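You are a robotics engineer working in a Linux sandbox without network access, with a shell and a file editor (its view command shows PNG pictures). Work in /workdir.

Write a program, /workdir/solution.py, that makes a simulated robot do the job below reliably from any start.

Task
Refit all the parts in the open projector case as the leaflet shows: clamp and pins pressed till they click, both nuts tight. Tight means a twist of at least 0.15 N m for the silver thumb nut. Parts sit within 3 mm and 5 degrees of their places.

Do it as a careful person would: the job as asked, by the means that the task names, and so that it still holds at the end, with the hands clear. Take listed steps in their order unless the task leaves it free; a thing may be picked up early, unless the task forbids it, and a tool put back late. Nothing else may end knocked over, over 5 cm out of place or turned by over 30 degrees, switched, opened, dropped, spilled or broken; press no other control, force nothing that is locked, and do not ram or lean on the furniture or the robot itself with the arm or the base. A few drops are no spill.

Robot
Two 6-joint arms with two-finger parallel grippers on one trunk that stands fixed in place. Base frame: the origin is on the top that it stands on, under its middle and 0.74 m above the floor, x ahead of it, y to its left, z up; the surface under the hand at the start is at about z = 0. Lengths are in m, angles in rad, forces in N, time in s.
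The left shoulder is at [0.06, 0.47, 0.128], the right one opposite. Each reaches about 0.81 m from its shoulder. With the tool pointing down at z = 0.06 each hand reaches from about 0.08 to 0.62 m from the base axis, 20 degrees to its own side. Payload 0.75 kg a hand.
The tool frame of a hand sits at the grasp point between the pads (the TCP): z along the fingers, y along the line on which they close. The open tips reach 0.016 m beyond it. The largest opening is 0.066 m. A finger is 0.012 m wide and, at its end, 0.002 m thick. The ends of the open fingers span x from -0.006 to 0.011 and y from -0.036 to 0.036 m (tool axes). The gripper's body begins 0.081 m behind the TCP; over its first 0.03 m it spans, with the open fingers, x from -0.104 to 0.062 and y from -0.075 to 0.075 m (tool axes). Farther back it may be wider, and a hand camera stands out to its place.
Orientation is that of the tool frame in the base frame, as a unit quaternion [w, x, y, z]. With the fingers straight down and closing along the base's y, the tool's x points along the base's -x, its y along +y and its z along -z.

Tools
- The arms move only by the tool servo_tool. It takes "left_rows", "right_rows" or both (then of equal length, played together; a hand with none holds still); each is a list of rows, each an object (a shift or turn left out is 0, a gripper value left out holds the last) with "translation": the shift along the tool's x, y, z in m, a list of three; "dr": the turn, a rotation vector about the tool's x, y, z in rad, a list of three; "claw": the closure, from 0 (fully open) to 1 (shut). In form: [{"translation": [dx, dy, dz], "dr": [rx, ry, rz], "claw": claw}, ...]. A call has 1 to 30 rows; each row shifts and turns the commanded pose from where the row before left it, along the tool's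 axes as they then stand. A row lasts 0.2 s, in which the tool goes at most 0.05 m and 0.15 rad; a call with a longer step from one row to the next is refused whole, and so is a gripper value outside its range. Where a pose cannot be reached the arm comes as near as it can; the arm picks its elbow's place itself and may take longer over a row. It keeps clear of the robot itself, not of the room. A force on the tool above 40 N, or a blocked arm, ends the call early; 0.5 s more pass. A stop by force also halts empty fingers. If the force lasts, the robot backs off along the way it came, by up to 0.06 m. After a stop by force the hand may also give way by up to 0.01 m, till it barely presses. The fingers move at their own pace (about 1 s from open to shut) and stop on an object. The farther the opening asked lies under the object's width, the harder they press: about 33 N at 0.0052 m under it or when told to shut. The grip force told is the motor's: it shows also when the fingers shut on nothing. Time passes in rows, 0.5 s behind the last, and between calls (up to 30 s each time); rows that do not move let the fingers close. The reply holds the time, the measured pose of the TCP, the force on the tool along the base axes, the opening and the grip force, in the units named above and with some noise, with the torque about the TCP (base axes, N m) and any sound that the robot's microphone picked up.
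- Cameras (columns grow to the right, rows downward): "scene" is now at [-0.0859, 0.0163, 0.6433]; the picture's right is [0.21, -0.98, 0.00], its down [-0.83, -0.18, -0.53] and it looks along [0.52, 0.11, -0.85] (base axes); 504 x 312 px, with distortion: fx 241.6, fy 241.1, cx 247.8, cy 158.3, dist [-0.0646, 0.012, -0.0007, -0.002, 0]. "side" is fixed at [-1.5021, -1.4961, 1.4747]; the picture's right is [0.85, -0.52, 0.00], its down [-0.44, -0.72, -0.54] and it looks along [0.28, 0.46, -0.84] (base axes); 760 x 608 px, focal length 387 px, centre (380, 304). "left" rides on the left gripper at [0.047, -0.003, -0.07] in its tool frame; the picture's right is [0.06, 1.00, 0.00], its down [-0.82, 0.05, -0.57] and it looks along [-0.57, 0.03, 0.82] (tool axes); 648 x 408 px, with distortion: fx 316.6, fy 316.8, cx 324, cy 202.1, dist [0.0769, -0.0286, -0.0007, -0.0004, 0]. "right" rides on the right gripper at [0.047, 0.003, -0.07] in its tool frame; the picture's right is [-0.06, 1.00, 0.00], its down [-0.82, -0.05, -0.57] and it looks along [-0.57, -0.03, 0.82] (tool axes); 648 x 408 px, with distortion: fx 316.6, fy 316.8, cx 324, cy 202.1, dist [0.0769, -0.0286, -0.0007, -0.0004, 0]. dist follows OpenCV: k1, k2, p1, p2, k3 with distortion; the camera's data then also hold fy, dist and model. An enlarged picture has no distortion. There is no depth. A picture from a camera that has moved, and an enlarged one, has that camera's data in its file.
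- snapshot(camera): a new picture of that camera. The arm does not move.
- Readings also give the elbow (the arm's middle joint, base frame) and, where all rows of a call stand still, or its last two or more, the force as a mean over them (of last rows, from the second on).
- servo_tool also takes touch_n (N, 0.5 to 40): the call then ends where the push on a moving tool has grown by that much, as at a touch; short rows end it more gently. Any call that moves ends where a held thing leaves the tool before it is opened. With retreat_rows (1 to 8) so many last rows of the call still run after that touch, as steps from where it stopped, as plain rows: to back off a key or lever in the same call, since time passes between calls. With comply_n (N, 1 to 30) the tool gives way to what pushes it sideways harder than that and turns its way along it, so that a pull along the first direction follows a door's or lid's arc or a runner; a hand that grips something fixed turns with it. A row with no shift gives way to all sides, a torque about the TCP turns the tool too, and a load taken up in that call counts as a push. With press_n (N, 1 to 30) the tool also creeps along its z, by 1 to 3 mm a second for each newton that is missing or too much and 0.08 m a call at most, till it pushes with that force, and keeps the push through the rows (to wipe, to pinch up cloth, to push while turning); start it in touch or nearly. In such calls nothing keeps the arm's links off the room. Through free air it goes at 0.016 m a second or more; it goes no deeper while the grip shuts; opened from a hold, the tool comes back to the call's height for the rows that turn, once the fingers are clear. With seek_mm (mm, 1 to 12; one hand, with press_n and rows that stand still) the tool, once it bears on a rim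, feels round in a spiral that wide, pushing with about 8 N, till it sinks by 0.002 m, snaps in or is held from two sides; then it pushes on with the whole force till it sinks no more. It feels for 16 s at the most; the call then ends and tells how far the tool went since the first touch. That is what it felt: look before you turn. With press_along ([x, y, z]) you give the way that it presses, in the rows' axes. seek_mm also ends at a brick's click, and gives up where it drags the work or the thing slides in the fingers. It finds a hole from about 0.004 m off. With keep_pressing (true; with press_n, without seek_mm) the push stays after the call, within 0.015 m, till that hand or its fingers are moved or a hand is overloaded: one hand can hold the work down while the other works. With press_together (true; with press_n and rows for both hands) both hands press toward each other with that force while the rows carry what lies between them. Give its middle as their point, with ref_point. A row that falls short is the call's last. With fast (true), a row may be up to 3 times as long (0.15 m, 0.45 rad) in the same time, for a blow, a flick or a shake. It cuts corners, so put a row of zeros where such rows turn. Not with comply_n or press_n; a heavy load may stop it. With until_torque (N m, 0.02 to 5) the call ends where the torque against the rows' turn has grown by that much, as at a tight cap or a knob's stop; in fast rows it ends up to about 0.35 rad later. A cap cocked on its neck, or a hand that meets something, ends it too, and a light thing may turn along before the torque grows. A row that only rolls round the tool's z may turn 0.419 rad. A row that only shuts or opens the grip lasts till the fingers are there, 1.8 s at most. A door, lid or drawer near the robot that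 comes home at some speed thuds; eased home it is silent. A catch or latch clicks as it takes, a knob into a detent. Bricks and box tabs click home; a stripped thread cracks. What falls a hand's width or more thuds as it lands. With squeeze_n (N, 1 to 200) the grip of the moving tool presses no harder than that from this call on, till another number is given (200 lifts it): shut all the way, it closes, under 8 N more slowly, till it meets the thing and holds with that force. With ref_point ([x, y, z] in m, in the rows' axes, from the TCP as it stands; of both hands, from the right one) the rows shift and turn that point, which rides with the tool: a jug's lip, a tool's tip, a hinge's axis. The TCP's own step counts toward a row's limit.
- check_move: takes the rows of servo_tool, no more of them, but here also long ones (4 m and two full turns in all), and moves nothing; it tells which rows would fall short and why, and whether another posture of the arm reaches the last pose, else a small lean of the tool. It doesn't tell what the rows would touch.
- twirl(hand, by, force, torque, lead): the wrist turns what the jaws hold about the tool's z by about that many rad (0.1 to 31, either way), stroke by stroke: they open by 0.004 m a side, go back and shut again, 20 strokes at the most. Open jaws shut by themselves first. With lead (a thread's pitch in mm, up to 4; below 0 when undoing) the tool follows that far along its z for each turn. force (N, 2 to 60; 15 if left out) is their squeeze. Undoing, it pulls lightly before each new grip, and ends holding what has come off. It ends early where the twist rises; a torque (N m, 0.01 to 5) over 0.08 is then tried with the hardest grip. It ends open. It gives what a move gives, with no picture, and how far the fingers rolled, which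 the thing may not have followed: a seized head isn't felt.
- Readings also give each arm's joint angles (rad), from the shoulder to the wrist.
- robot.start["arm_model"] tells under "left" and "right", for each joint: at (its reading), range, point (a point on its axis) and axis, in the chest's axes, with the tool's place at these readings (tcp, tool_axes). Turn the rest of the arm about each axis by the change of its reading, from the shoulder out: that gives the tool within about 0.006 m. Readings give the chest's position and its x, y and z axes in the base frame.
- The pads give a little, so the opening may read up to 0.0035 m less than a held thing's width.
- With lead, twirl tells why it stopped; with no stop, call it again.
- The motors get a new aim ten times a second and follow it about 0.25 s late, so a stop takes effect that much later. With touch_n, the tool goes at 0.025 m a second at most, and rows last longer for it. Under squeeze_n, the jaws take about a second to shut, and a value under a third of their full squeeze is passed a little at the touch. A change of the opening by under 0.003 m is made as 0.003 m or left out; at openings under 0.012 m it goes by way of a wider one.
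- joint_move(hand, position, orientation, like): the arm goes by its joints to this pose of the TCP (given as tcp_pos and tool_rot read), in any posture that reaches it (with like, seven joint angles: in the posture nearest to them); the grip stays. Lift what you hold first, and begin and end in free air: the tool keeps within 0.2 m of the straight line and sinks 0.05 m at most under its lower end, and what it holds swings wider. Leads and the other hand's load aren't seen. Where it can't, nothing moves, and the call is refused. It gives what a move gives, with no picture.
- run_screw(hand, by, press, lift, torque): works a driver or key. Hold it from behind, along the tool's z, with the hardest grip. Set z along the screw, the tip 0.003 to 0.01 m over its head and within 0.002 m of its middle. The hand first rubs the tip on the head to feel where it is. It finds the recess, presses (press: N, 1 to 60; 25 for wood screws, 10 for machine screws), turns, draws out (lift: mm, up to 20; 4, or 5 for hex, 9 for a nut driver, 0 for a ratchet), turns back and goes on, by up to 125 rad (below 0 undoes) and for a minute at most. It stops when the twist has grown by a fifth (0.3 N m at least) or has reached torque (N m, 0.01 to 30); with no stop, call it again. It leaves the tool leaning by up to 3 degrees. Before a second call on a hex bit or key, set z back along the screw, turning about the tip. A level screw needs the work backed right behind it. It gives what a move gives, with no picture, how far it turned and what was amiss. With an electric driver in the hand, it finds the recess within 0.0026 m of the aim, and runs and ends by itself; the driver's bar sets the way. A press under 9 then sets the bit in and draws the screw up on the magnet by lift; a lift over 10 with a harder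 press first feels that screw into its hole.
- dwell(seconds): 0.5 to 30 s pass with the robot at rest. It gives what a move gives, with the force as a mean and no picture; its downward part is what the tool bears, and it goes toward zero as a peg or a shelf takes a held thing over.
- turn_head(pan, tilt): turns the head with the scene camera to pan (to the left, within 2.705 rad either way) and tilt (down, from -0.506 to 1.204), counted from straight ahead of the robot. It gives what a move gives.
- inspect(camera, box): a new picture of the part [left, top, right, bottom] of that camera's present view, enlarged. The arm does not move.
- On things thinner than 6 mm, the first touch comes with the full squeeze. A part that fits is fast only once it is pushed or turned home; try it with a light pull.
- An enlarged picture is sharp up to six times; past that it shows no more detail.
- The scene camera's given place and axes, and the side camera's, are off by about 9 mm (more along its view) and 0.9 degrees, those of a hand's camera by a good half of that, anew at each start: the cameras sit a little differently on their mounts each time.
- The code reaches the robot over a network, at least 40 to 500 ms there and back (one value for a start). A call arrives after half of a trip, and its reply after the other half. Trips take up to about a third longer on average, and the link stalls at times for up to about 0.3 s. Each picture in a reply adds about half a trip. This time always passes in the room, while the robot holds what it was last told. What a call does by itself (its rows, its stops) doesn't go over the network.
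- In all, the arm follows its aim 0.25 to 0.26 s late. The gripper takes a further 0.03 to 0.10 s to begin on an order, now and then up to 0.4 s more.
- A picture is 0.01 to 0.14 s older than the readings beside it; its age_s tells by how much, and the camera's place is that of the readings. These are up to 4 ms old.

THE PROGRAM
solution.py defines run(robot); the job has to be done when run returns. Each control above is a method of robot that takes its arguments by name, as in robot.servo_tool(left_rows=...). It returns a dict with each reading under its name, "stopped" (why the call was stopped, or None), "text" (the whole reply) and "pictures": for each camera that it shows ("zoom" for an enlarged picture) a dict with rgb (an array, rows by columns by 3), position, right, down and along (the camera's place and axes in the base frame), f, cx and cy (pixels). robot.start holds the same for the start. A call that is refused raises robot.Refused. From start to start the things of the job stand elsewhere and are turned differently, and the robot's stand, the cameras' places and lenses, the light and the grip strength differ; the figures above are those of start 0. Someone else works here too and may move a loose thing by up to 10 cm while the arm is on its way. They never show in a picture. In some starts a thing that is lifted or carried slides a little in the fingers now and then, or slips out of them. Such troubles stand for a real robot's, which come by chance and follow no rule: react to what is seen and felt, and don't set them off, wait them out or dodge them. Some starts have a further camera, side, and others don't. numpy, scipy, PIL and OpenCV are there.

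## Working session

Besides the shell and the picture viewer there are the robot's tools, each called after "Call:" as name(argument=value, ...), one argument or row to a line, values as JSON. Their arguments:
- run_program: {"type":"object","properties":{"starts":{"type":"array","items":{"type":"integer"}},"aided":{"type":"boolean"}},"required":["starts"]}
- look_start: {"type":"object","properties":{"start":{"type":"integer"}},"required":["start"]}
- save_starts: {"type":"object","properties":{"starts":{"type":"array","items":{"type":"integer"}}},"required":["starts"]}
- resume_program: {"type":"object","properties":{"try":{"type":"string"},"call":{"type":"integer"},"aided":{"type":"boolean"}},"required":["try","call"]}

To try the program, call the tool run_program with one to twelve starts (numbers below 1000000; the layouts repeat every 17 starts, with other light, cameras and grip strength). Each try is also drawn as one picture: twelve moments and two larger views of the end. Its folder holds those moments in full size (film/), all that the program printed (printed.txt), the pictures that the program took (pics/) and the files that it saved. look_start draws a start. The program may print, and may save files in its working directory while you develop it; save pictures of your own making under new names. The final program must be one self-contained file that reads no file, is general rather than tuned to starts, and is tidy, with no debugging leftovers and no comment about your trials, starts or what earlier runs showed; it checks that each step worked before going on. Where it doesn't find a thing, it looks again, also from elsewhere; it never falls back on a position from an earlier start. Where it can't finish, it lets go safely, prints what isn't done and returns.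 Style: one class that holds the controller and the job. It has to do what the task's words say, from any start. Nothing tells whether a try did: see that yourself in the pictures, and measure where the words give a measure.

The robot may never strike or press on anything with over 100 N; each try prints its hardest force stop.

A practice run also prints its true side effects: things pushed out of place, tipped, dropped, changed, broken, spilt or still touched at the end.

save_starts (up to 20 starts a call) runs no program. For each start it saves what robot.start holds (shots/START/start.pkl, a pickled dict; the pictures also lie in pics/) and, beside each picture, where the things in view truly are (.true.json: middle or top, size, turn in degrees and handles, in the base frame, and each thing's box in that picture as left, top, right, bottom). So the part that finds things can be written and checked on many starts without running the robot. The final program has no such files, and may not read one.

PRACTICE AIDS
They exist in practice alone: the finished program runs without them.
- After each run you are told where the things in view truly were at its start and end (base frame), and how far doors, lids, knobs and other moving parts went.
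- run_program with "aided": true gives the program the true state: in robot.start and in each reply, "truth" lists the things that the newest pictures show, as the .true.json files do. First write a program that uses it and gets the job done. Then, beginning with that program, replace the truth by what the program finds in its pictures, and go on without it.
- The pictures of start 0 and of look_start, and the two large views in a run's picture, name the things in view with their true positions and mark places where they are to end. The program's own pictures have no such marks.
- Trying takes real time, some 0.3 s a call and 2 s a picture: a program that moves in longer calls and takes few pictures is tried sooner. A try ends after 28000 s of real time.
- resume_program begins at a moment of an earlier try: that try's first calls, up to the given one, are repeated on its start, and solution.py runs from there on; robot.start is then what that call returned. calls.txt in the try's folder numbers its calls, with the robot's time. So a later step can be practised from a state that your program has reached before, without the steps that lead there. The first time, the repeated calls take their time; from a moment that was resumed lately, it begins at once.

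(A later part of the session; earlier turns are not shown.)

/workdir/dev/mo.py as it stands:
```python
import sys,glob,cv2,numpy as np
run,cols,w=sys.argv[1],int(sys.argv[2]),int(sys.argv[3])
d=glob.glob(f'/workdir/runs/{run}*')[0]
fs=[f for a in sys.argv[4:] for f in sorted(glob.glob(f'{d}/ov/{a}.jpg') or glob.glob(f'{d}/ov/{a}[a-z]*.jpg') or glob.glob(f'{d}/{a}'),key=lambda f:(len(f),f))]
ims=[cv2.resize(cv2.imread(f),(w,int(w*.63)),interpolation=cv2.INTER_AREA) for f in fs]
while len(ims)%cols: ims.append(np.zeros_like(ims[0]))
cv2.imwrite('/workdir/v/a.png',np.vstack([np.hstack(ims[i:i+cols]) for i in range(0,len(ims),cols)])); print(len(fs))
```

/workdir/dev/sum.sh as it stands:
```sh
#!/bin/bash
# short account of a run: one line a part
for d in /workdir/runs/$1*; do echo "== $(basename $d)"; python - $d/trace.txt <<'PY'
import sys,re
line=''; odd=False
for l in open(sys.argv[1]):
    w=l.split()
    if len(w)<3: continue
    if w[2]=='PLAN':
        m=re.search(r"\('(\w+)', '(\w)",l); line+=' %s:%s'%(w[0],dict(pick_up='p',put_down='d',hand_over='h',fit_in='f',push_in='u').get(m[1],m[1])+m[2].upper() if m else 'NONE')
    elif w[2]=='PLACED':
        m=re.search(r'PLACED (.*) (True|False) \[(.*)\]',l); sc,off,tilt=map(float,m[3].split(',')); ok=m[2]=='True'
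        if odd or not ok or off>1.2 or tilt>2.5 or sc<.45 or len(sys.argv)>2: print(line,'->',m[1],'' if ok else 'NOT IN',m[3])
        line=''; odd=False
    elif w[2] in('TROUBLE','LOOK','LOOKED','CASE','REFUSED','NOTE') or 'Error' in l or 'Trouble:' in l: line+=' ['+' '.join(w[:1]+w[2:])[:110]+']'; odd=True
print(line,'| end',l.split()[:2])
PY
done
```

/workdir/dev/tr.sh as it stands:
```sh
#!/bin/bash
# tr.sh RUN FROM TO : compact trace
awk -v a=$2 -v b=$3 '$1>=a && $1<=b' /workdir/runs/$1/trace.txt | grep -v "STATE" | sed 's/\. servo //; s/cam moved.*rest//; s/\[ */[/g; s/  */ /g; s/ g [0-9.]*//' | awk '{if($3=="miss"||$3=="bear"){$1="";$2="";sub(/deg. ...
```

Call:
run_program(
  starts=[2,3,5,7,6,8],
  aided=true,
)

```text
start 2: the program ran to its end; ended at 1187 s after 868 calls; force stops 1, the hardest at 40 N; side effects: none; picture: runs/026_start2/film.png
truly, at the start (base frame, m): open projector case middle [0.411, 0.267, 0.038], turned 83.0 degrees; blue fresnel lens middle [0.223, 0.533, 0.034], turned -93.0 degrees; red heat glass middle [0.228, 0.621, 0.034], turned -93.0 degrees; green picture panel middle [0.221, 0.489, 0.034], turned -93.0 degrees; yellow fresnel lens middle [0.226, 0.577, 0.034], turned -93.0 degrees; orange folding mirror middle [0.309, 0.529, 0.034], turned -93.0 degrees; white air filter middle [0.314, 0.617, 0.033], turned -93.0 degrees; cooling fan middle [0.184, 0.347, 0.025], turned -179.0 degrees; brown power board middle [0.095, 0.614, 0.01], turned 77.0 degrees; finned lamp block middle [0.55, 0.581, 0.025], turned 79.0 degrees; light funnel middle [0.492, 0.492, 0.024], turned 134.0 degrees; lens barrel middle [0.423, 0.043, 0.024], turned -87.0 degrees; optics cover middle [0.151, 0.19, 0.01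], turned 80.0 degrees; green main board middle [0.425, -0.202, 0.009], turned 110.0 degrees; round speaker middle [0.654, -0.032, 0.012], turned -156.0 degrees; round speaker middle [0.455, -0.106, 0.012], turned -80.0 degrees
truly, at the end (base frame, m): open projector case middle [0.404, 0.257, 0.038], turned 82.0 degrees; blue fresnel lens middle [0.344, 0.22, 0.034], turned -98.0 degrees; red heat glass middle [0.347, 0.244, 0.034], turned -98.0 degrees; green picture panel middle [0.35, 0.268, 0.034], turned -98.0 degrees; yellow fresnel lens middle [0.354, 0.292, 0.034], turned -98.0 degrees; orange folding mirror middle [0.365, 0.365, 0.034], turned 127.0 degrees; white air filter middle [0.401, 0.11, 0.034], turned -98.0 degrees; cooling fan middle [0.405, 0.144, 0.033], turned -99.0 degrees; brown power board middle [0.095, 0.614, 0.01], turned 77.0 degrees; finned lamp block middle [0.331, 0.133, 0.033], turned 82.0 degrees; light funnel middle [0.338, 0.179, 0.032], turned 82.0 degrees; lens barrel middle [0.49, 0.346, 0.035], turned 82.0 degrees; optics cover middle [0.151, 0.19, 0.01], turned 80.0 degrees; green main board middle [0.425, -0.202, 0.009], turned 110.0 degrees; round speaker middle [0.654, -0.032, 0.012], turned -156.0 degrees; round speaker middle [0.455, -0.106, 0.012], turned -80.0 degrees
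Not fitted: filter, power board, first speaker, second speaker, main board, first pin, second pin, cover, first nut, second nut.

start 3: the program ran to its end; ended at 2496 s after 1497 calls; force stops 0; side effects: none; picture: runs/026_start3/film.png
truly, at the start (base frame, m): open projector case middle [0.26, 0.134, 0.038], turned -177.0 degrees; blue fresnel lens middle [0.228, 0.421, 0.034], turned -94.0 degrees; red heat glass middle [0.234, 0.509, 0.034], turned -94.0 degrees; green picture panel middle [0.225, 0.378, 0.034], turned -94.0 degrees; yellow fresnel lens middle [0.231, 0.465, 0.034], turned -94.0 degrees; orange folding mirror middle [0.314, 0.416, 0.034], turned -94.0 degrees; white air filter middle [0.32, 0.504, 0.033], turned -94.0 degrees; cooling fan middle [0.519, 0.307, 0.025], turned -54.0 degrees; brown power board middle [0.333, 0.282, 0.01], turned -179.0 degrees; finned lamp block middle [0.508, 0.164, 0.025], turned 44.0 degrees; light funnel middle [0.483, 0.452, 0.024], turned -109.0 degrees; lens barrel middle [0.282, -0.37, 0.024], turned -25.0 degrees; optics cover middle [0.444, -0.231, 0.01], turned 170.0 degrees; green main board middle [0.611, -0.209, 0.009], turned -67.0 degrees; round speaker middle [0.472, -0.074, 0.012], turned -171.0 degrees; round speaker middle [0.392, -0.358, 0.012], turned 9.0 degrees
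truly, at the end (base frame, m): open projector case middle [0.258, 0.131, 0.038], turned -178.0 degrees; blue fresnel lens middle [0.305, 0.078, 0.034], turned -179.0 degrees; red heat glass middle [0.281, 0.077, 0.034], turned 2.0 degrees; green picture panel middle [0.257, 0.077, 0.034], turned -178.0 degrees; yellow fresnel lens middle [0.233, 0.075, 0.034], turned -178.0 degrees; orange folding mirror middle [0.16, 0.073, 0.034], turned -133.0 degrees; white air filter middle [0.403, 0.154, 0.033], turned -178.0 degrees; cooling fan middle [0.37, 0.153, 0.033], turned -178.0 degrees; brown power board middle [0.261, 0.225, 0.034], turned 92.0 degrees; finned lamp block middle [0.393, 0.081, 0.033], turned -178.0 degrees; light funnel middle [0.348, 0.079, 0.032], turned -178.0 degrees; lens barrel middle [0.156, 0.2, 0.035], turned -178.0 degrees; optics cover middle [0.269, 0.078, 0.07], turned 2.0 degrees; green main board middle [0.262, 0.178, 0.037], turned 2.0 degrees; round speaker middle [0.386, 0.221, 0.02], turned 165.0 degrees; round speaker middle [0.334, 0.219, 0.02], turned 51.0 degrees
All parts are fitted.

start 5: the program ran to its end; ended at 3399 s after 2532 calls; force stops 0; side effects: none; picture: runs/026_start5/film.png
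truly, at the start (base frame, m): open projector case middle [0.261, 0.17, 0.038], turned 26.0 degrees; blue fresnel lens middle [0.216, 0.463, 0.034], turned -76.0 degrees; red heat glass middle [0.194, 0.548, 0.034], turned -76.0 degrees; green picture panel middle [0.227, 0.42, 0.034], turned -76.0 degrees; yellow fresnel lens middle [0.205, 0.505, 0.034], turned -76.0 degrees; orange folding mirror middle [0.299, 0.484, 0.034], turned -75.0 degrees; white air filter middle [0.277, 0.569, 0.033], turned -76.0 degrees; cooling fan middle [0.498, 0.262, 0.025], turned -14.0 degrees; brown power board middle [0.494, 0.516, 0.01], turned -2.0 degrees; finned lamp block middle [0.4, 0.471, 0.025], turned 12.0 degrees; light funnel middle [0.416, 0.569, 0.024], turned 77.0 degrees; lens barrel middle [0.277, -0.068, 0.035], turned -90.0 degrees; optics cover middle [0.601, -0.138, 0.01], turned -111.0 degrees; green main board middle [0.234, -0.328, 0.009], turned -125.0 degrees; round speaker middle [0.46, -0.247, 0.012], turned 22.0 degrees; round speaker middle [0.598, -0.266, 0.012], turned -61.0 degrees
truly, at the end (base frame, m): open projector case middle [0.261, 0.17, 0.038], turned 26.0 degrees; blue fresnel lens middle [0.197, 0.199, 0.034], turned -154.0 degrees; red heat glass middle [0.223, 0.219, 0.037], turned -165.0 degrees; green picture panel middle [0.24, 0.22, 0.034], turned -154.0 degrees; yellow fresnel lens middle [0.261, 0.231, 0.034], turned -153.0 degrees; orange folding mirror middle [0.326, 0.263, 0.034], turned 71.0 degrees; white air filter middle [0.139, 0.089, 0.033], turned 26.0 degrees; cooling fan middle [0.169, 0.104, 0.033], turned 27.0 degrees; brown power board middle [0.298, 0.084, 0.034], turned -64.0 degrees; finned lamp block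 middle [0.118, 0.16, 0.033], turned 26.0 degrees; light funnel middle [0.159, 0.18, 0.032], turned 26.0 degrees; lens barrel middle [0.383, 0.15, 0.035], turned 26.0 degrees; optics cover middle [0.477, 0.349, 0.01], turned 92.0 degrees; green main board middle [0.277, 0.127, 0.037], turned 26.0 degrees; round speaker middle [0.181, 0.035, 0.02], turned 80.0 degrees; round speaker middle [0.228, 0.059, 0.02], turned 141.0 degrees
Not fitted: cover, first nut, second nut.

start 7: the program ran to its end; ended at 2258 s after 1685 calls; force stops 0; side effects: none; picture: runs/026_start7/film.png
truly, at the start (base frame, m): open projector case middle [0.368, 0.262, 0.038], turned -88.0 degrees; blue fresnel lens middle [0.247, 0.514, 0.034], turned -89.0 degrees; red heat glass middle [0.245, 0.602, 0.034], turned -89.0 degrees; green picture panel middle [0.247, 0.47, 0.034], turned -89.0 degrees; yellow fresnel lens middle [0.246, 0.558, 0.034], turned -89.0 degrees; orange folding mirror middle [0.333, 0.515, 0.034], turned -89.0 degrees; white air filter middle [0.331, 0.603, 0.033], turned -89.0 degrees; cooling fan middle [0.599, 0.578, 0.025], turned -178.0 degrees; brown power board middle [0.467, 0.586, 0.01], turned 14.0 degrees; finned lamp block middle [0.145, 0.627, 0.025], turned 11.0 degrees; light funnel middle [0.603, 0.665, 0.024], turned 149.0 degrees; lens barrel middle [0.266, 0.015, 0.035], turned -162.0 degrees; optics cover middle [0.432, -0.018, 0.01], turned -91.0 degrees; green main board middle [0.647, 0.012, 0.009], turned 57.0 degrees; round speaker middle [0.608, -0.113, 0.012], turned -159.0 degrees; round speaker middle [0.463, -0.135, 0.012], turned -14.0 degrees
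truly, at the end (base frame, m): open projector case middle [0.368, 0.262, 0.038], turned -88.0 degrees; blue fresnel lens middle [0.422, 0.309, 0.034], turned -87.0 degrees; red heat glass middle [0.423, 0.285, 0.034], turned -87.0 degrees; green picture panel middle [0.423, 0.261, 0.034], turned -87.0 degrees; yellow fresnel lens middle [0.425, 0.237, 0.034], turned -88.0 degrees; orange folding mirror middle [0.428, 0.164, 0.034], turned -43.0 degrees; white air filter middle [0.345, 0.406, 0.033], turned -88.0 degrees; cooling fan middle [0.346, 0.372, 0.033], turned -88.0 degrees; brown power board middle [0.275, 0.262, 0.034], turned -178.0 degrees; finned lamp block middle [0.418, 0.397, 0.033], turned -88.0 degrees; light funnel middle [0.419, 0.351, 0.032], turned -88.0 degrees; lens barrel middle [0.301, 0.158, 0.035], turned -87.0 degrees; optics cover middle [0.432, -0.018, 0.01], turned -91.0 degrees; green main board middle [0.648, 0.013, 0.009], turned 57.0 degrees; round speaker middle [0.28, 0.336, 0.02], turned -122.0 degrees; round speaker middle [0.278, 0.388, 0.02], turned 156.0 degrees
Not fitted: main board, first pin, second pin, cover, first nut, second nut.

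start 6: the program ran to its end; ended at 2232 s after 1533 calls; force stops 1, the hardest at 42 N; side effects: none; picture: runs/026_start6/film.png
truly, at the start (base frame, m): open projector case middle [0.35, 0.17, 0.038], turned -90.0 degrees; blue fresnel lens middle [0.245, 0.473, 0.034], turned -98.0 degrees; red heat glass middle [0.257, 0.56, 0.034], turned -98.0 degrees; green picture panel middle [0.239, 0.43, 0.034], turned -98.0 degrees; yellow fresnel lens middle [0.251, 0.517, 0.034], turned -98.0 degrees; orange folding mirror middle [0.33, 0.462, 0.034], turned -98.0 degrees; white air filter middle [0.342, 0.549, 0.033], turned -98.0 degrees; cooling fan middle [0.496, 0.585, 0.025], turned -48.0 degrees; brown power board middle [0.504, 0.486, 0.01], turned 84.0 degrees; finned lamp block middle [0.438, 0.418, 0.025], turned -106.0 degrees; light funnel middle [0.109, 0.324, 0.024], turned 82.0 degrees; lens barrel middle [0.294, -0.057, 0.035], turned 36.0 degrees; optics cover middle [0.451, -0.064, 0.01], turned 93.0 degrees; green main board middle [0.436, -0.343, 0.009], turned -179.0 degrees; round speaker middle [0.519, 0.146, 0.012], turned -115.0 degrees; round speaker middle [0.628, -0.232, 0.012], turned -17.0 degrees
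truly, at the end (base frame, m): open projector case middle [0.349, 0.171, 0.038], turned -90.0 degrees; blue fresnel lens middle [0.403, 0.217, 0.034], turned -90.0 degrees; red heat glass middle [0.404, 0.192, 0.034], turned 90.0 degrees; green picture panel middle [0.404, 0.168, 0.034], turned -90.0 degrees; yellow fresnel lens middle [0.404, 0.144, 0.034], turned -90.0 degrees; orange folding mirror middle [0.405, 0.071, 0.034], turned -44.0 degrees; white air filter middle [0.33, 0.316, 0.05], turned -90.0 degrees; cooling fan middle [0.33, 0.283, 0.033], turned 90.0 degrees; brown power board middle [0.255, 0.176, 0.034], turned -180.0 degrees; finned lamp block middle [0.404, 0.304, 0.033], turned -90.0 degrees; light funnel middle [0.404, 0.258, 0.032], turned -90.0 degrees; lens barrel middle [0.278, 0.071, 0.035], turned -90.0 degrees; optics cover middle [0.405, 0.18, 0.07], turned 91.0 degrees; green main board middle [0.303, 0.176, 0.037], turned 90.0 degrees; round speaker middle [0.264, 0.248, 0.02], turned 147.0 degrees; round speaker middle [0.264, 0.301, 0.02], turned 73.0 degrees
All parts are fitted.

start 8: the program ran to its end; ended at 1097 s after 722 calls; force stops 0; side effects: none; picture: runs/026_start8/film.png
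truly, at the start (base frame, m): open projector case middle [0.38, 0.131, 0.038], turned 2.0 degrees; blue fresnel lens middle [0.238, 0.447, 0.034], turned -93.0 degrees; red heat glass middle [0.242, 0.535, 0.034], turned -93.0 degrees; green picture panel middle [0.235, 0.403, 0.034], turned -93.0 degrees; yellow fresnel lens middle [0.24, 0.491, 0.034], turned -93.0 degrees; orange folding mirror middle [0.324, 0.442, 0.034], turned -93.0 degrees; white air filter middle [0.328, 0.53, 0.033], turned -93.0 degrees; cooling fan middle [0.119, 0.324, 0.025], turned 82.0 degrees; brown power board middle [0.509, 0.567, 0.01], turned -66.0 degrees; finned lamp block middle [0.442, 0.388, 0.025], turned -29.0 degrees; light funnel middle [0.377, 0.303, 0.024], turned -114.0 degrees; lens barrel middle [0.437, -0.21, 0.024], turned 90.0 degrees; optics cover middle [0.586, -0.149, 0.01], turned -9.0 degrees; green main board middle [0.523, -0.308, 0.009], turned 163.0 degrees; round speaker middle [0.448, -0.035, 0.012], turned 4.0 degrees; round speaker middle [0.267, -0.277, 0.012], turned 43.0 degrees
truly, at the end (base frame, m): open projector case middle [0.38, 0.131, 0.038], turned 2.0 degrees; blue fresnel lens middle [0.333, 0.184, 0.034], turned -178.0 degrees; red heat glass middle [0.357, 0.185, 0.034], turned -178.0 degrees; green picture panel middle [0.381, 0.186, 0.034], turned -178.0 degrees; yellow fresnel lens middle [0.405, 0.187, 0.034], turned -178.0 degrees; orange folding mirror middle [0.478, 0.189, 0.034], turned 47.0 degrees; white air filter middle [0.325, 0.53, 0.033], turned -93.0 degrees; cooling fan middle [0.119, 0.324, 0.025], turned 82.0 degrees; brown power board middle [0.509, 0.567, 0.01], turned -66.0 degrees; finned lamp block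 middle [0.245, 0.18, 0.033], turned 3.0 degrees; light funnel middle [0.291, 0.182, 0.032], turned 2.0 degrees; lens barrel middle [0.482, 0.064, 0.035], turned 2.0 degrees; optics cover middle [0.586, -0.149, 0.01], turned -9.0 degrees; green main board middle [0.523, -0.308, 0.009], turned 163.0 degrees; round speaker middle [0.448, -0.035, 0.012], turned 4.0 degrees; round speaker middle [0.267, -0.277, 0.012], turned 43.0 degrees
Not fitted: clamp, fan, filter, power board, first speaker, second speaker, main board, first pin, second pin, cover, first nut, second nut.
```

```bash
cd /workdir/dev; ./sum.sh 026 | cut -c1-900
```

```text
== 026_start2
 [92 LOOK ROUND, missing ['power board', 'second pin']] [120 LOOKED ROUND, missing []] 121:pL 136:fL -> funnel  0.82, 0.38, 0.14
 609:pL 622:fL [655 TROUBLE the left arm was stopped: stopped in row 1 (left hand): the force on the tool passed its limit at ] 659:fL -> filter NOT IN 0.24, 21.67, 4.88
 [722 LOOK ROUND, missing ['filter']] [741 CASE MOVED [-10.4 5.4 0. ] [ 0. 0. -1.8]] [741 LOOKED ROUND, missing ['power board']] 742:NONE [742 TROUBLE there is no way to bring the filter to its place] [744 LOOK ROUND, missing ['filter', 'power board']] [761 LOOKED ROUND, missing ['power board']] 762:NONE [762 TROUBLE there is no way to bring the filter to its place] [764 LOOK ROUND, missing ['filter', 'power board']] [781 LOOKED ROUND, missing ['power board']] 782:NONE [782 TROUBLE there is no way to bring the filter to its place] [784 LOOK ROUND, missing ['filter', 'power board']] [801 LOOKED ROUND, missing ['power board']] 802:NONE [802 TROUBLE there is no way to bring the filter to its place] [804 LOOK ROUND, missing ['filter', 'power board']] [821 LOOKED ROUND, missing ['power board']] 822:NONE [822 TROUBLE there is no way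 to bring the filter to its place] [824 LOOK ROUND, missing ['
== 026_start3
 658:pL 672:dL [682 LOOK ROUND, missing ['power board']] [701 LOOKED ROUND, missing []] 702:pL 716:dL [725 LOOK ROUND, missing ['power board']] [744 LOOKED ROUND, missing []] 745:pR 761:hL 782:fL -> power board  0.58, 0.26, 0.15
 | end ['1497', '2496']
== 026_start5
 214:NONE [214 TROUBLE there is no way to bring the red glass to its place] [216 LOOK ROUND, missing ['red glass']] [235 LOOKED ROUND, missing []] 236:NONE [236 TROUBLE there is no way to bring the red glass to its place] [238 LOOK ROUND, missing ['red glass']] [255 LOOKED ROUND, missing []] 256:NONE [256 TROUBLE there is no way to bring the red glass to its place] [258 LOOK ROUND, missing ['red glass']] [275 LOOKED ROUND, missing []] 276:NONE [276 TROUBLE there is no way to bring the red glass to its place] [278 LOOK ROUND, missing ['red glass']] [295 LOOKED ROUND, missing []] 296:pL [300 TROUBLE the red glass has moved] 304:pL 318:hR 345:dR 355:pL 375:fL -> red glass NOT IN 0.62, 5.39, 0.46
 515:pL 529:fL -> red glass NOT IN 0.64, 7.38, 0.54
 1269:pR 1285:dR 1296:pL 1312:fL [1480 TROUBLE the cover does not go in] 1483:fL [1629 TROUBLE the cover does not go in] 1632:fL [1771 TROUBLE the cover does not go in] 1774:fL [1914 TROUBLE the cover does not go in] 1917:fL [2063 TROUBLE the cover does not go in] 2066:fL [2204 TROUBLE the cover does not go in] 2207:fL [2359 TROUBLE the cover does not go in] 2362:fL [2521 TROUBLE the cover does not go in] | end ['2532', '3399']
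== 026_start6
 [91 LOOK ROUND, missing ['second pin']] [158 LOOKED ROUND, missing []] 159:pL 175:fL -> funnel  0.81, 0.36, 1.08
 198:pL 213:fL [215 TROUBLE the left arm was stopped: stopped in row 6 (left hand): the held thing left the tool; the commande] [217 LOOK ROUND, missing ['lamp block']] [236 LOOKED ROUND, missing []] 237:pL 253:fL -> lamp block  0.81, 0.38, 0.24
 718:pL 733:fL [776 TROUBLE the left arm was stopped: stopped in row 1 (left hand): the force on the tool passed its limit at ] 780:pL 794:pL 812:hR 836:fR -> power board  0.63, 0.35, 0.37
 1039:pR [1045 TROUBLE the first pin is not where it was] [1047 LOOK ROUND, missing ['first pin']] [1066 LOOKED ROUND, missing []] 1067:pR 1081:hL 1102:fL -> first pin  1, 0, 0
 | end ['1533', '2232']
== 026_start7
 [90 LOOK ROUND, missing ['funnel', 'second pin']] [109 LOOKED ROUND, missing []] 110:pL [113 TROUBLE the funnel is not where it was] [115 LOOK ROUND, missing ['funnel']] [134 LOOKED ROUND, missing []] 135:pL 150:fL -> funnel  0.84, 0.51, 0.15
 701:pL 716:dL 726:pL 741:dL 753:pL [757 TROUBLE the power board is not where it was] [759 LOOK ROUND, missing ['power board']] [778 LOOKED ROUND, missing []] 779:pR 795:hL 823:fL -> power board  0.66, 0.25, 0.65
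 1000:dragR [1010 LOOK ROUND, missing ['main board']] [1029 LOOKED ROUND, missing []] 1030:dragR [1040 LOOK ROUND, missing ['main board']] [1059 LOOKED ROUND, missing []] 1060:dragR [1068 LOOK ROUND, missing ['main board']] [1087 LOOKED ROUND, missing []] 1088:dragR [1098 LOOK ROUND, missing ['main board']] [1117 LOOKED ROUND, missing []] 1118:dragR [1126 LOOK ROUND, missing ['main board']] [1145 LOOKED ROUND, missing []] 1146:dragR [1155 LOOK ROUND, missing ['main board']] [1174 LOOKED ROUND, missing []] 1175:dragR [1187 LOOK ROUND, missing ['main board']] [1206 LOOKED ROUND, missing []] 1207:dragR [1215 LOOK ROUND, missing ['main board']] [1234 LOOKED ROUND, missing []] 1235:dragR [1244 LOOK ROUND, missing ['main board']] [1263 LOOKED ROUND, missing []] 1264:dragR [1273 LOOK ROUND, missing ['main board']] [1292 LOOKED ROUND, missing []] 1293:dragR [1301 LOOK ROUND, missing ['main board
== 026_start8
 380:pR 399:dR 409:pL [422 TROUBLE the left arm cannot go on in a line] 426:fL -> lens barrel  0.72, 0.33, 0.66
 498:pR 515:hL 537:fL [622 TROUBLE the left arm cannot go on in a line] 626:fL 633:hR [638 TROUBLE the clamp has turned in the fingers] 641:hR [648 TROUBLE the clamp is not where it was] 651:hR [660 TROUBLE the clamp is not where it was] 663:hR [672 TROUBLE the clamp is not where it was] 675:hR [684 TROUBLE the clamp is not where it was] 687:hR [696 TROUBLE the clamp is not where it was] 699:hR [708 TROUBLE the clamp is not where it was] | end ['722', '1097']
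```

```bash
cd /workdir/dev; ./tr.sh 026_start2 622 722 150 | grep -v " case \| joint " | head -90
```

```text
622  PLAN filter ('fit_in', 'left', 'cost 1.1', 'tilt 1', 'gap', 15.0) 0s
624  l 22 [411.1 119.3 102.9] F [0.6 -1.9 3.1] gap 6.8
627  load 0.66 [-0. -0.1 0. ] [0.4 0. 0.2]
628  l 3 [412.8 119.9 94.4] F [0.6 -1.4 2.4] gap 6.8 |  miss [-0.2 -0.1 -0.2] 
631  load 0.68 [-0. -0.1 0.1] [0.5 0.1 -0.1]
632  l 3 [413.5 120.8 89. ] F [1.2 -1. 2.3] gap 6.8 |  miss [-0.9 -1.1 -0.5] 
633  l 2 [413.6 120.6 87.6] F [2. -1.1 1.5] gap 6.8 |  miss [-1.1 -0.9 1.4] 
634  l 2 [412. 119. 87.3] F [0.7 0.4 2.9] gap 6.8 |  miss [0.5 0.7 0.3] 
635  l 1 [411.5 119.1 86.8] F [1.7 -1.4 2.1] gap 6.8 |  miss [1. 0.6 0.5] 
636  l 1 [412. 119.8 86.6] F [-2.7 1.7 0.9] gap 6.8 |  miss [0.6 -0. 0.3] 
637  l 2 [412.6 119.5 83.6] F [0.2 0.1 2.1] gap 6.8 |  miss [0.4 0.2 -0.2] 
638  l 2 [412.6 119.6 81.8] F [3.1 -3.1 6.7] gap 6.8 |  miss [0.5 0.2 -1.4] 
639  l 2 [412.7 119.6 81.5] F [-0.2 -0.1 5.8] gap 6.8 |  miss [0.5 0.3 -2.9] 
640  l 2 [412.7 119.5 81.3] F [-0.1 -1.2 6.4] gap 6.8 |  miss [0.6 0.5 -3. ] 
641  l 1 [412.6 119.4 79.8] F [4.2 -3. 7.1] gap 6.8 |  bear 6 [0.1 0.4 -14.2]
642  l 1 [412.3 119.4 79.1] F [3.1 -3. 9.3] gap 6.8 |  bear 6 [0.4 0.4 -13.5]
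643  l 1 [412.3 119.4 76.5] F [1. -1.6 11.5] gap 6.8 |  bear 10 [0.4 0.3 -11. ]
644  l 1 [412.3 119.1 75.6] F [2.1 -2.1 12.2] gap 6.8 |  bear 10 [0.4 0.6 -10.1]
645  l 1 [412.2 119.3 74.3] F [3.2 -3.5 13.1] gap 6.8 |  bear 10 [0.5 0.4 -8.8]
646  l 1 [412.5 119.3 72.2] F [2.7 -1.9 12.3] gap 6.8 |  bear 10 [0.2 0.4 -6.7]
647  l 1 [412.5 119. 70.8] F [2.9 -3.2 12.7] gap 6.8 |  bear 10 [0.1 0.7 -5.3]
648  l 1 [412.5 119.1 70.6] F [2.3 -2.2 11.5] gap 6.8 |  bear 10 [0.1 0.6 -5.1]
649  l 1 [412.1 119.2 66.8] F [5.6 -4.3 14. ] gap 6.8 |  bear 14 [0.5 0.4 -1.3]
650  l 1 [412. 119.4 64.5] F [5.7 -3.2 17.9] gap 6.8 |  bear 14 [0.6 0.2 1. ]
651  l 1 [412. 119.5 64.5] F [3.4 -2. 21.4] gap 6.8 |  bear 14 [0.7 0.2 1. ]
652  l 1 [411.9 119.5 64.4] F [0.9 0.8 22.2] gap 6.8 |  bear 18 [0.7 0.2 1.1]
653  l 1 [411.9 119.4 64.4] F [1.1 0.4 27.5] gap 6.8 |  bear 22 [0.7 0.3 1.1]
654  l 1 [411.9 119.4 64.3] F [3.1 -2. 31.7] gap 6.8 |  bear 26 [0.7 0.3 1.2]
655  l 1 [412. 119.7 64.6] F [-4.3 3. -4. ] gap 6.8 stopped in row 1 (left hand): the force on the tool passed its limit at 40 N (the readings are fro
655  TROUBLE the left arm was stopped: stopped in row 1 (left hand): the force on the tool passed its limit at 40 N (the readings are from after the s
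656  l 1 [412. 119.7 64.6] F [-3.4 3.5 -4.2] gap 6.8
657  l 8 [412. 122.8 89.3] F [3.7 -1.6 -13.8] gap 7.2 |  miss [0.2 -3.6 20.1] 
658  r 1 [288.5 -434.1 304.7] F [-0.3 0. -0.5] gap 15.8
659  PLAN filter ('fit_in', 'left', 'cost 1.1', 'tilt 0', 'gap', 15.0) 0s
661  l 4 [411.9 122.7 89.7] F [1.8 -0.9 -13.8] gap 7.2
664  load 0.65 [-0.6 0.1 -0.1] [0.7 -2.8 0.3]
665  l 2 [413.5 122.8 92.7] F [-7.5 8.2 -9.4] gap 7.2 |  miss [-0.9 -3.6 1.4] 
666  l 2 [413.7 122.7 91.9] F [-8.2 10.3 -9.9] gap 7.2 |  miss [-1. -3.5 0.8] 
667  l 2 [414.7 122.3 91.1] F [-5.5 7.9 -8.9] Mz -0.13 gap 7.2 |  miss [-1.9 -3.1 0.8] 
668  l 2 [414.7 121.2 88.1] F [8. -3.9 -8.7] Mz -0.13 gap 6.9 |  miss [-1.9 -1.9 3. ] 
669  l 3 [414.4 121.8 90.7] F [0.4 4.9 -14.5] Mz -0.14 gap 7.0 |  miss [-1.6 -2.6 3.5] 
672  load 0.62 [0. -0.1 0. ] [0.7 0.1 0.4]
673  l 2 [414.2 121.6 91.3] F [-7.6 12.8 -11.5] Mz -0.24 gap 7.2 |  miss [-1.5 -2.4 -3.2] 
674  l 2 [413.9 120.7 91.8] F [-5.5 11.9 -12.7] Mz -0.27 gap 7.2 |  miss [-1.3 -1.5 -0.5] 
675  l 2 [414. 120.6 91.9] F [-5.3 12.2 -10.9] Mz -0.29 gap 7.2 |  miss [-1.4 -1.4 -0.1] 
676  l 2 [413.4 119.5 91.8] F [-4.2 9.4 -11.3] Mz -0.29 gap 7.2 |  miss [-0.8 -0.3 0.1] 
677  l 1 [410.2 115.8 93.7] F [-6.5 11.3 -11.1] Mz -0.34 gap 7.2 |  miss [2.4 3.4 -1.9] 
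678  l 3 [407.5 112.8 92.1] F [2.5 0.6 -6.6] Mz -0.24 gap 7.2 |  miss [6. 7.8 -1.5] 
679  l 5 [407.5 112.5 90.6] F [1.8 -0.8 -6.3] Mz -0.19 gap 7.2 |  miss [6.7 8.3 -1.7] 
680  l 5 [407.3 112.2 89.6] F [1.2 0.8 -6.9] Mz -0.25 gap 7.2 |  miss [6.9 8.5 -2.2] 
681  l 5 [406.8 111.9 88.5] F [3.3 -1.8 -6.5] Mz -0.22 gap 7.0 |  miss [7.4 8.9 -2.1] 
682  l 5 [406.6 111.5 87.6] F [1. -0.7 -6.7] Mz -0.21 gap 7.0 |  miss [7.6 9.3 -2.3] 
683  l 5 [406.2 111. 85.4] F [2.4 -2.9 -5.9] Mz -0.20 gap 7.0 |  miss [8. 9.8 -1. ] 
684  l 5 [406. 110.8 84.9] F [1.4 -1.1 -5.7] Mz -0.21 gap 7.0 |  miss [8.1 9.9 -2.7] 
685  l 5 [405.8 110.6 83.9] F [1.8 -2. -6. ] Mz -0.20 gap 7.0 |  miss [8.3 10.1 -2.2] 
686  l 6 [405.2 110.1 81.7] F [0.9 -0.6 -5.9] Mz -0.15 gap 6.9 |  miss [9. 10.7 -1. ] 
687  l 6 [404.2 110.1 80.3] F [-3.6 2.8 -8.3] Mz -0.24 gap 6.9 |  miss [10. 10.6 -1.8] 
688  l 6 [403.9 110. 80. ] F [-0.4 0.3 -5.4] Mz -0.23 gap 6.9 |  miss [10.3 10.6 -2.9] 
689  l 6 [403.5 109.5 76. ] F [-2.6 1.9 -8.4] Mz -0.20 gap 6.9 |  miss [10.7 11.2 0.8] 
690  l 6 [403.2 109.6 73.9] F [-2.2 0.7 -6.5] Mz -0.21 gap 6.9 |  miss [11. 11. -1.1] 
691  l 6 [403.1 109.2 72.3] F [0.8 -0.7 -5.5] Mz -0.24 gap 6.9 |  miss [11.1 11.5 -1.6] 
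692  l 6 [403.2 109. 70.7] F [1.4 -0.9 -6.1] Mz -0.11 gap 6.9 |  miss [10.9 11.6 -1.6] 
693  l 6 [403. 108.7 69.5] F [-3.4 2.1 -7.1] Mz -0.16 gap 6.9 |  miss [11.2 11.9 -2. ] 
694  l 7 [402.5 108.4 68.1] F [0.7 -1. -0.4] Mz -0.11 gap 6.9 |  miss [11.7 12.1 -1.8] 
695  l 7 [402.5 108.4 68.1] F [3.3 -3.5 4.7] Mz -0.19 gap 6.9 |  miss [11.7 12.2 -3.2] 
696  l 7 [402.4 108.3 68.1] F [-4.1 3.5 -0.6] Mz -0.17 gap 6.9 |  miss [11.7 12.3 -3.2] 
697  l 1 [402.4 108.3 68.1] F [-1.1 1.6 1.5] Mz -0.21 gap 6.9 |  bear 6 [10.2 10.9 -2.9]
698  l 1 [402.4 108.3 68. ] F [1.3 -1. 5.1] Mz -0.21 gap 6.9 |  bear 10 [10.2 10.9 -2.8]
699  l 1 [402.4 108.3 67.8] F [4. -2.6 14.4] Mz -0.17 gap 6.9 |  bear 14 [10.1 10.9 -2.6]
700  l 1 [402.3 108.3 67.6] F [0.4 0.9 12.5] Mz -0.18 gap 6.9 |  bear 18 [10.1 11.1 -2.4]
701  l 1 [402.5 108.5 65.8] F [3.9 -2.9 18.2] Mz -0.20 gap 6.9 |  bear 22 [10. 10.7 -0.6]
702  l 1 [402.5 108.5 65.8] F [0. 2.3 18.9] Mz -0.19 gap 6.9 |  bear 22 [10. 10.7 -0.6]
703  l 1 [402.4 108.4 65.7] F [-4. 6.1 21. ] Mz -0.16 gap 6.9 |  bear 26 [10.1 10.7 -0.5]
704  l 1 [402.3 108.3 65.6] F [-0.7 3. 26.2] Mz -0.18 gap 6.9 |  bear 30 [10.2 10.7 -0.4]
705  l 1 [402.5 108.7 65.9] F [-4.1 3.4 -7. ] Mz -0.19 gap 6.9 |  bear 0 [10.3 10.6 -0.7]
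706  l 1 [402.2 108.8 66.2] F [-1.1 1.5 -1.5] gap 14.9
707  l 7 [395.9 98.4 116.7] F [1.2 -0.8 -3.4] gap 14.9 |  miss [6.4 10.8 -8.6] 
709  l 1 [396.5 98.1 118.4] F [3.9 -5.2 -0.6] gap 0.0
710  l 8 [412.1 115. 90.3] F [0.6 -0.6 2.3] gap 0.0 |  miss [2.1 4.3 -6.3] 
711  l 3 [413. 117.5 83.7] F [1.6 -0.6 2.7] gap 0.0 |  miss [1.3 1.7 0.3] 
712  l 1 [412.8 118.4 84.1] F [-6.1 4.7 -1.2] gap 0.0 |  miss [1.6 0.7 -0.5] 
713  l 1 [414. 118.8 84.1] F [-6.6 5.2 -1.1] gap 0.0 |  miss [0.3 0.4 -0. ] 
714  l 1 [413.2 120.3 76.7] F [-2. 2.3 0.6] gap 0.0 |  bear 6 [1.1 -1.4 -0.9]
715  l 1 [413.4 120.3 71.5] F [1.7 -1. 3.3] gap 0.0 |  bear 6 [1. -1.4 4.3]
716  l 1 [413.3 120.1 65.1] F [1.2 -0.3 3. ] gap 0.0 |  bear 6 [1.1 -1.1 10.7]
717  l 1 [414.1 119. 64.1] F [7.3 -6.9 -0.5] gap 0.0 |  bear 0 [0.2 0.1 11.8]
718  l 8 [396.9 100.1 113.8] F [0.5 -1.2 -2.5] gap 0.0 |  miss [-1. -1.7 2.9] 
719  l 1 [396.1 98.9 115.8] F [0.4 -0.4 -3.6] gap 40.0
722  PLACED filter False [0.24, 21.67, 4.88]
```

```bash
cd /workdir/dev; ./tr.sh 026_start6 733 780 150 | grep -v " case \| joint " | head -70
```

```text
733  PLAN filter ('fit_in', 'left', 'cost 1.8', 'tilt 23', 'gap', 15.0) 0s
735  l 12 [351.4 311.6 104.2] F [-3.4 1.9 -0.1] gap 6.7
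738  load 0.81 [-0.1 -0.1 0.1] [0.6 0.1 -0. ]
739  l 4 [350.4 312. 91.3] F [1.4 1.4 2.5] gap 6.7 |  miss [0.8 -0.1 0. ] 
742  load 0.81 [-0. -0. -0.] [0. -0.1 -0. ]
743  l 3 [350.7 311.9 84.7] F [0. 0.6 2.2] gap 6.7 |  miss [0.7 -0.1 0.8] 
744  l 2 [352.3 311.4 84.1] F [-4.3 1.8 -0.2] gap 6.7 |  miss [-1. 0.3 0.7] 
745  l 1 [352.2 311.7 84.3] F [2.8 -1.3 -1.2] gap 6.7 |  miss [-0.9 0. -0.2] 
746  l 1 [351. 311.9 83.8] F [7.4 -2.1 -1.7] gap 6.7 |  miss [0.2 -0.2 0.6] 
747  l 2 [350.2 311.6 80. ] F [-0.2 0.7 1.7] gap 6.7 |  miss [1.1 -0. 0.6] 
748  l 2 [350.8 311.5 78.3] F [1.7 -0.2 6.1] gap 6.7 |  miss [1. 0.1 -1.5] 
749  l 2 [351. 311.7 77.4] F [0.8 -0.4 6.6] gap 6.7 |  miss [1. -0. -2.3] 
750  l 2 [350.9 311.8 76.6] F [-1.2 0.8 7.5] gap 6.7 |  miss [1.2 -0.1 -2.4] 
751  l 2 [350.9 311.8 76.5] F [1.3 -0.6 6.7] gap 6.7 |  miss [1.4 -0.2 -3.1] 
752  l 2 [351. 311.7 76.3] F [1.6 -0.4 5.9] gap 6.7 |  miss [1.4 -0.1 -3. ] 
753  l 1 [351.2 311.7 74.5] F [0.7 -1.8 8.1] gap 6.7 |  bear 6 [-0.2 -0.3 -11.9]
754  l 1 [351.4 311.6 73.8] F [-0.6 -1. 9.9] gap 6.7 |  bear 6 [-0.5 -0.1 -11.2]
755  l 1 [350.8 311.3 70.5] F [-1.2 -2.8 9.7] Mz 0.10 gap 6.7 |  bear 10 [-0.3 -0.6 -7.8]
756  l 1 [351. 311.5 66.6] F [-1. -2.9 9.6] gap 6.7 |  bear 10 [-0.5 -0.8 -3.9]
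757  l 1 [351.3 311.5 63.2] F [-1.5 -2.3 10.1] gap 6.7 |  bear 10 [-0.8 -0.9 -0.5]
758  l 1 [351.3 311.6 61.7] F [0.9 -2.4 19.7] gap 6.7 |  bear 10 [-0.7 -0.9 1. ]
759  l 1 [351.3 311.6 61.7] F [-1.6 -1. 21.4] gap 6.7 |  bear 10 [-0.8 -0.9 1. ]
760  l 1 [351.3 311.6 61.7] F [-3.6 -1. 28.3] gap 6.7 |  bear 14 [-1.1 -0.9 1.1]
761  l 1 [351.3 311.6 61.5] F [-6.1 -0.7 34.1] gap 6.7 |  bear 18 [-1.2 -1.1 1.3]
762  l 1 [351.9 312. 62.2] F [-5.1 1.2 -0.6] gap 6.7 |  bear 0 [-0.8 -0.5 0.4]
763  l 1 [352. 311.8 62.2] F [-1.9 0.7 -0.2] gap 14.7
764  l 7 [351.2 313.2 102.6] F [1.4 0.2 -3. ] gap 14.7 |  miss [0.4 -1.3 1.4] 
766  l 1 [351.6 313.4 103.8] F [0.3 0.3 -3.4] gap 0.0
767  l 6 [335.8 311.1 82.1] F [1.4 0.4 2.2] gap 0.0 |  miss [-0.6 -0. -0.6] 
768  l 1 [336.6 312.9 79.3] F [1.2 -0.2 2.6] gap 0.0 |  bear 6 [-1.6 -1.9 -5.8]
769  l 1 [335.5 313.1 76.8] F [0.9 0.2 3.7] gap 0.0 |  bear 6 [-0.5 -2.1 -3.3]
770  l 1 [335.8 312.5 74.5] F [1. -0.3 2.7] gap 0.0 |  bear 6 [-0.8 -1.5 -1. ]
771  l 1 [335.3 312.3 73.6] F [-0.2 0.2 11.5] gap 0.0 |  bear 6 [-0.3 -1.3 -0. ]
772  l 1 [335. 312.2 73.3] F [3. -0.4 14.5] gap 0.0 |  bear 6 [-0.1 -1.2 0.3]
773  l 1 [335. 312.3 73.2] F [0.4 0.5 19.6] gap 0.0 |  bear 10 [-0.1 -1.3 0.4]
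774  l 1 [334.8 311.9 73.3] F [-4.2 1.8 29.4] gap 0.0 |  bear 14 [-0.1 -1. 0.3]
775  l 1 [334.8 311.9 73.2] F [-8.2 1.9 32. ] gap 0.0 |  bear 18 [-0.1 -1. 0.4]
776  l 1 [334.6 312.5 73.9] F [-3. 0.9 0.3] gap 0.0 stopped in row 1 (left hand): the force on the tool passed its limit at 42 N (the readings are fro
776  TROUBLE the left arm was stopped: stopped in row 1 (left hand): the force on the tool passed its limit at 42 N (the readings are from after the s
777  l 1 [334.6 312.5 74. ] F [-3.1 1.5 0.3] gap 0.0
778  l 8 [350.6 309.3 113.2] F [-0.6 0.3 -3.8] gap 0.0 |  miss [0.3 1.6 2.6] 
779  r 1 [297.7 -429.4 304.9] F [-0.9 0.5 0.8] gap 15.7
780  PLAN filter ('pick_up', 'left', 'cost 1.5', 'tilt 0', 'gap', 23.0) 3s
```

```bash
cd /workdir/dev; grep "PLAN\|PLACED\|look \|load \|TROUBLE" /workdir/runs/026_start5/trace.txt | awk '$1>=180 && $1<=640' | sed 's/\[ */[/g; s/  */ /g' | cut -c1-130; ls /workdir/runs/026_start5/ov | grep -i "place" | head -12 | tr '\n' ' '
```

```text
180 317 look blue lens True 0.67 [-0.1 -0.1 -0.1] [0.1 0.1 -0.2]
187 325 load 0.63 [0.3 0. 0.5] [-0.5 -0.2 -0.5]
188 325 PLAN blue lens ('fit_in', 'left', 'cost 1.4', 'tilt 1', 'gap', 13.0) 0s
193 332 load 0.63 [-0.3 -0.2 0.1] [0.2 0.6 0.2]
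197 336 load 0.64 [-0. -0.1 0. ] [0. 0.1 -0.3]
213 356 PLACED blue lens True [0.64, 0.17, 0.76]
214 356 PLAN red glass None 6s
214 356 TROUBLE there is no way to bring the red glass to its place
236 370 PLAN red glass None 5s
236 370 TROUBLE there is no way to bring the red glass to its place
256 392 PLAN red glass None 5s
256 392 TROUBLE there is no way to bring the red glass to its place
276 415 PLAN red glass None 6s
276 415 TROUBLE there is no way to bring the red glass to its place
296 439 PLAN red glass ('pick_up', 'left', 'cost 8.3', 'tilt 40', 'gap', 21.0) 3s
300 465 look red glass True 0.35 [-1.6 2.3 9.6] [0.3 -10.7 -1.1]
300 465 TROUBLE the red glass has moved
304 470 PLAN red glass ('pick_up', 'left', 'cost 4.5', 'tilt 8', 'gap', 21.0) 12s
307 484 look red glass True 0.53 [-4.5 -0.6 -3.4] [-1.8 5.8 -0.4]
310 488 look red glass True 0.57 [-0.1 1.6 0.2] [0.2 -0.3 -0.2]
317 496 load 0.65 [-1.8 0.2 9.1] [-3. 0.6 1. ]
318 496 PLAN red glass ('hand_over', 'right', 'cost 3.9', 'tilt 45', 'gap', 17.0) 17s
322 515 load 0.59 [-0.1 0.3 -2.4] [1.2 -7.4 -2.6]
326 524 look red glass True 0.61 [-1.6 3. 2.8] [2.3 2.6 -1.6]
329 527 look red glass True 0.54 [-1.9 0. -1.2] [2.6 2.6 -2. ]
344 549 load 0.53 [0.3 -0.6 3. ] [-1.3 -0. -1.1]
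345 549 PLAN red glass ('put_down', 'right', 'cost 1.0', 'tilt 1', 'gap', 13.0) 2s
349 558 load 0.68 [-2.5 -0.2 -1.9] [2.6 -0.1 0.6]
354 566 look red glass True 0.75 [-0.1 1.8 -0.2] [1.1 2. -0.8]
355 566 PLAN red glass ('pick_up', 'left', 'cost 1.0', 'tilt 2', 'gap', 21.0) 1s
361 582 look red glass True 0.72 [-1.4 -3.2 0.2] [1.1 2.1 -0. ]
365 586 look red glass True 0.88 [-0.2 -2.2 -1. ] [-1.4 -0.2 0.1]
374 597 load 0.68 [3. 0.1 -5.8] [0.9 2.3 0.1]
375 597 PLAN red glass ('fit_in', 'left', 'cost 2.1', 'tilt 3', 'gap', 13.0) 0s
380 603 load 0.55 [0.6 -0. 0.1] [-0.2 -3.5 0.2]
384 607 load 0.59 [0. 0.1 -0.2] [-0.2 0.4 0. ]
431 666 load 0.57 [-3.2 0.1 1.1] [-0.1 8.3 -0.7]
496 749 load 0.55 [-1.2 0.1 2.4] [0. 0.1 -0. ]
514 771 PLACED red glass False [0.62, 5.39, 0.46]
515 771 PLAN red glass ('pick_up', 'left', 'cost 1.7', 'tilt 0', 'gap', 21.0) 1s
519 778 look red glass True 0.57 [0.3 -0. -5. ] [0. -0.1 -0.4]
521 781 look red glass True 0.68 [-0.3 0.9 -3.5] [2.6 0.2 0.1]
528 789 load 0.65 [0.2 0.4 -1.8] [0.4 -1.6 -0.3]
529 789 PLAN red glass ('fit_in', 'left', 'cost 1.9', 'tilt 2', 'gap', 13.0) 0s
534 793 load 0.64 [0.1 0.1 -0.1] [0.2 0.1 0.1]
538 797 load 0.64 [0. -0. 0.1] [0.2 0. 0.1]
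554 817 PLACED red glass False [0.64, 7.38, 0.54]
555 817 PLAN red glass ('pick_up', 'left', 'cost 1.5', 'tilt 0', 'gap', 21.0) 1s
559 824 look red glass True 0.59 [0.1 1.6 0.1] [2. -0.1 -0.1]
561 826 look red glass True 0.56 [-0.3 -0.1 -0.7] [0.1 0.3 0.2]
568 834 load 0.60 [-0.6 0.2 3.1] [0.5 -1.8 -0.1]
569 834 PLAN red glass ('fit_in', 'left', 'cost 1.4', 'tilt 2', 'gap', 13.0) 0s
574 838 load 0.60 [0. -0. 0.3] [0.1 0.5 0.1]
580 844 load 0.68 [-0.9 0.7 6. ] [-1.6 0.5 -0.3]
607 880 PLACED red glass True [0.64, 0.47, 0.5]
608 880 PLAN green panel ('pick_up', 'left', 'cost 1.0', 'tilt 0', 'gap', 21.0) 1s
612 889 look green panel True 0.81 [0.6 -0.5 -0.1] [-0. 0. -0.]
614 892 look green panel True 0.77 [0.3 0.2 -0.6] [0.4 -0.4 0.1]
621 900 load 0.59 [0.2 0.4 0.2] [-0.6 -0.3 0.1]
622 900 PLAN green panel ('fit_in', 'left', 'cost 1.6', 'tilt 1', 'gap', 13.0) 0s
627 907 load 0.64 [-0. -0.4 0.1] [0.9 -0.1 -0.2]
631 911 load 0.67 [0.4 -0.2 -0.8] [-0.6 1.2 -0.5]
1021place0.jpg 1021place1.jpg 1060place0.jpg 1060place1.jpg 1099place0.jpg 1099place1.jpg 1139place0.jpg 1139place1.jpg 129place0.jpg 129place1.jpg 171place0.jpg 171place1.jpg 
```

```bash
cd /workdir/dev; python mo.py 026_start5 5 380 '300look' '307look' '310look' '317load*' '361look' '365look' '374load*' '514place*' '519look' '521look' '554place0' '561look' '568load0' '580load0' '607place*' 2>&1 | tail -1; grep -n "def plate_shape" -A12 scenery.py
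```

```text
19
78:def plate_shape(colour, pane=MIRROR):
79-    return frame_shape(colour) + box(-1, 1, -23, 23, 6, 46, pane)
80-
81-
82-def mirror_shape():
83-    orange = (215, 103, 28)
84-    return frame_shape(orange, 36, bar=5) + box(-1.3, 0, -31, 31, 5, 47, MIRROR) + box(0, 3, -31, 31, 5, 47, orange)
85-
86-
87-def filter_shape():
88-    return frame_shape((225, 208, 188), 26, 4, 50, 5) + box(-2, 2, -21, 21, 5, 45, (110, 100, 92))
89-
90-
```

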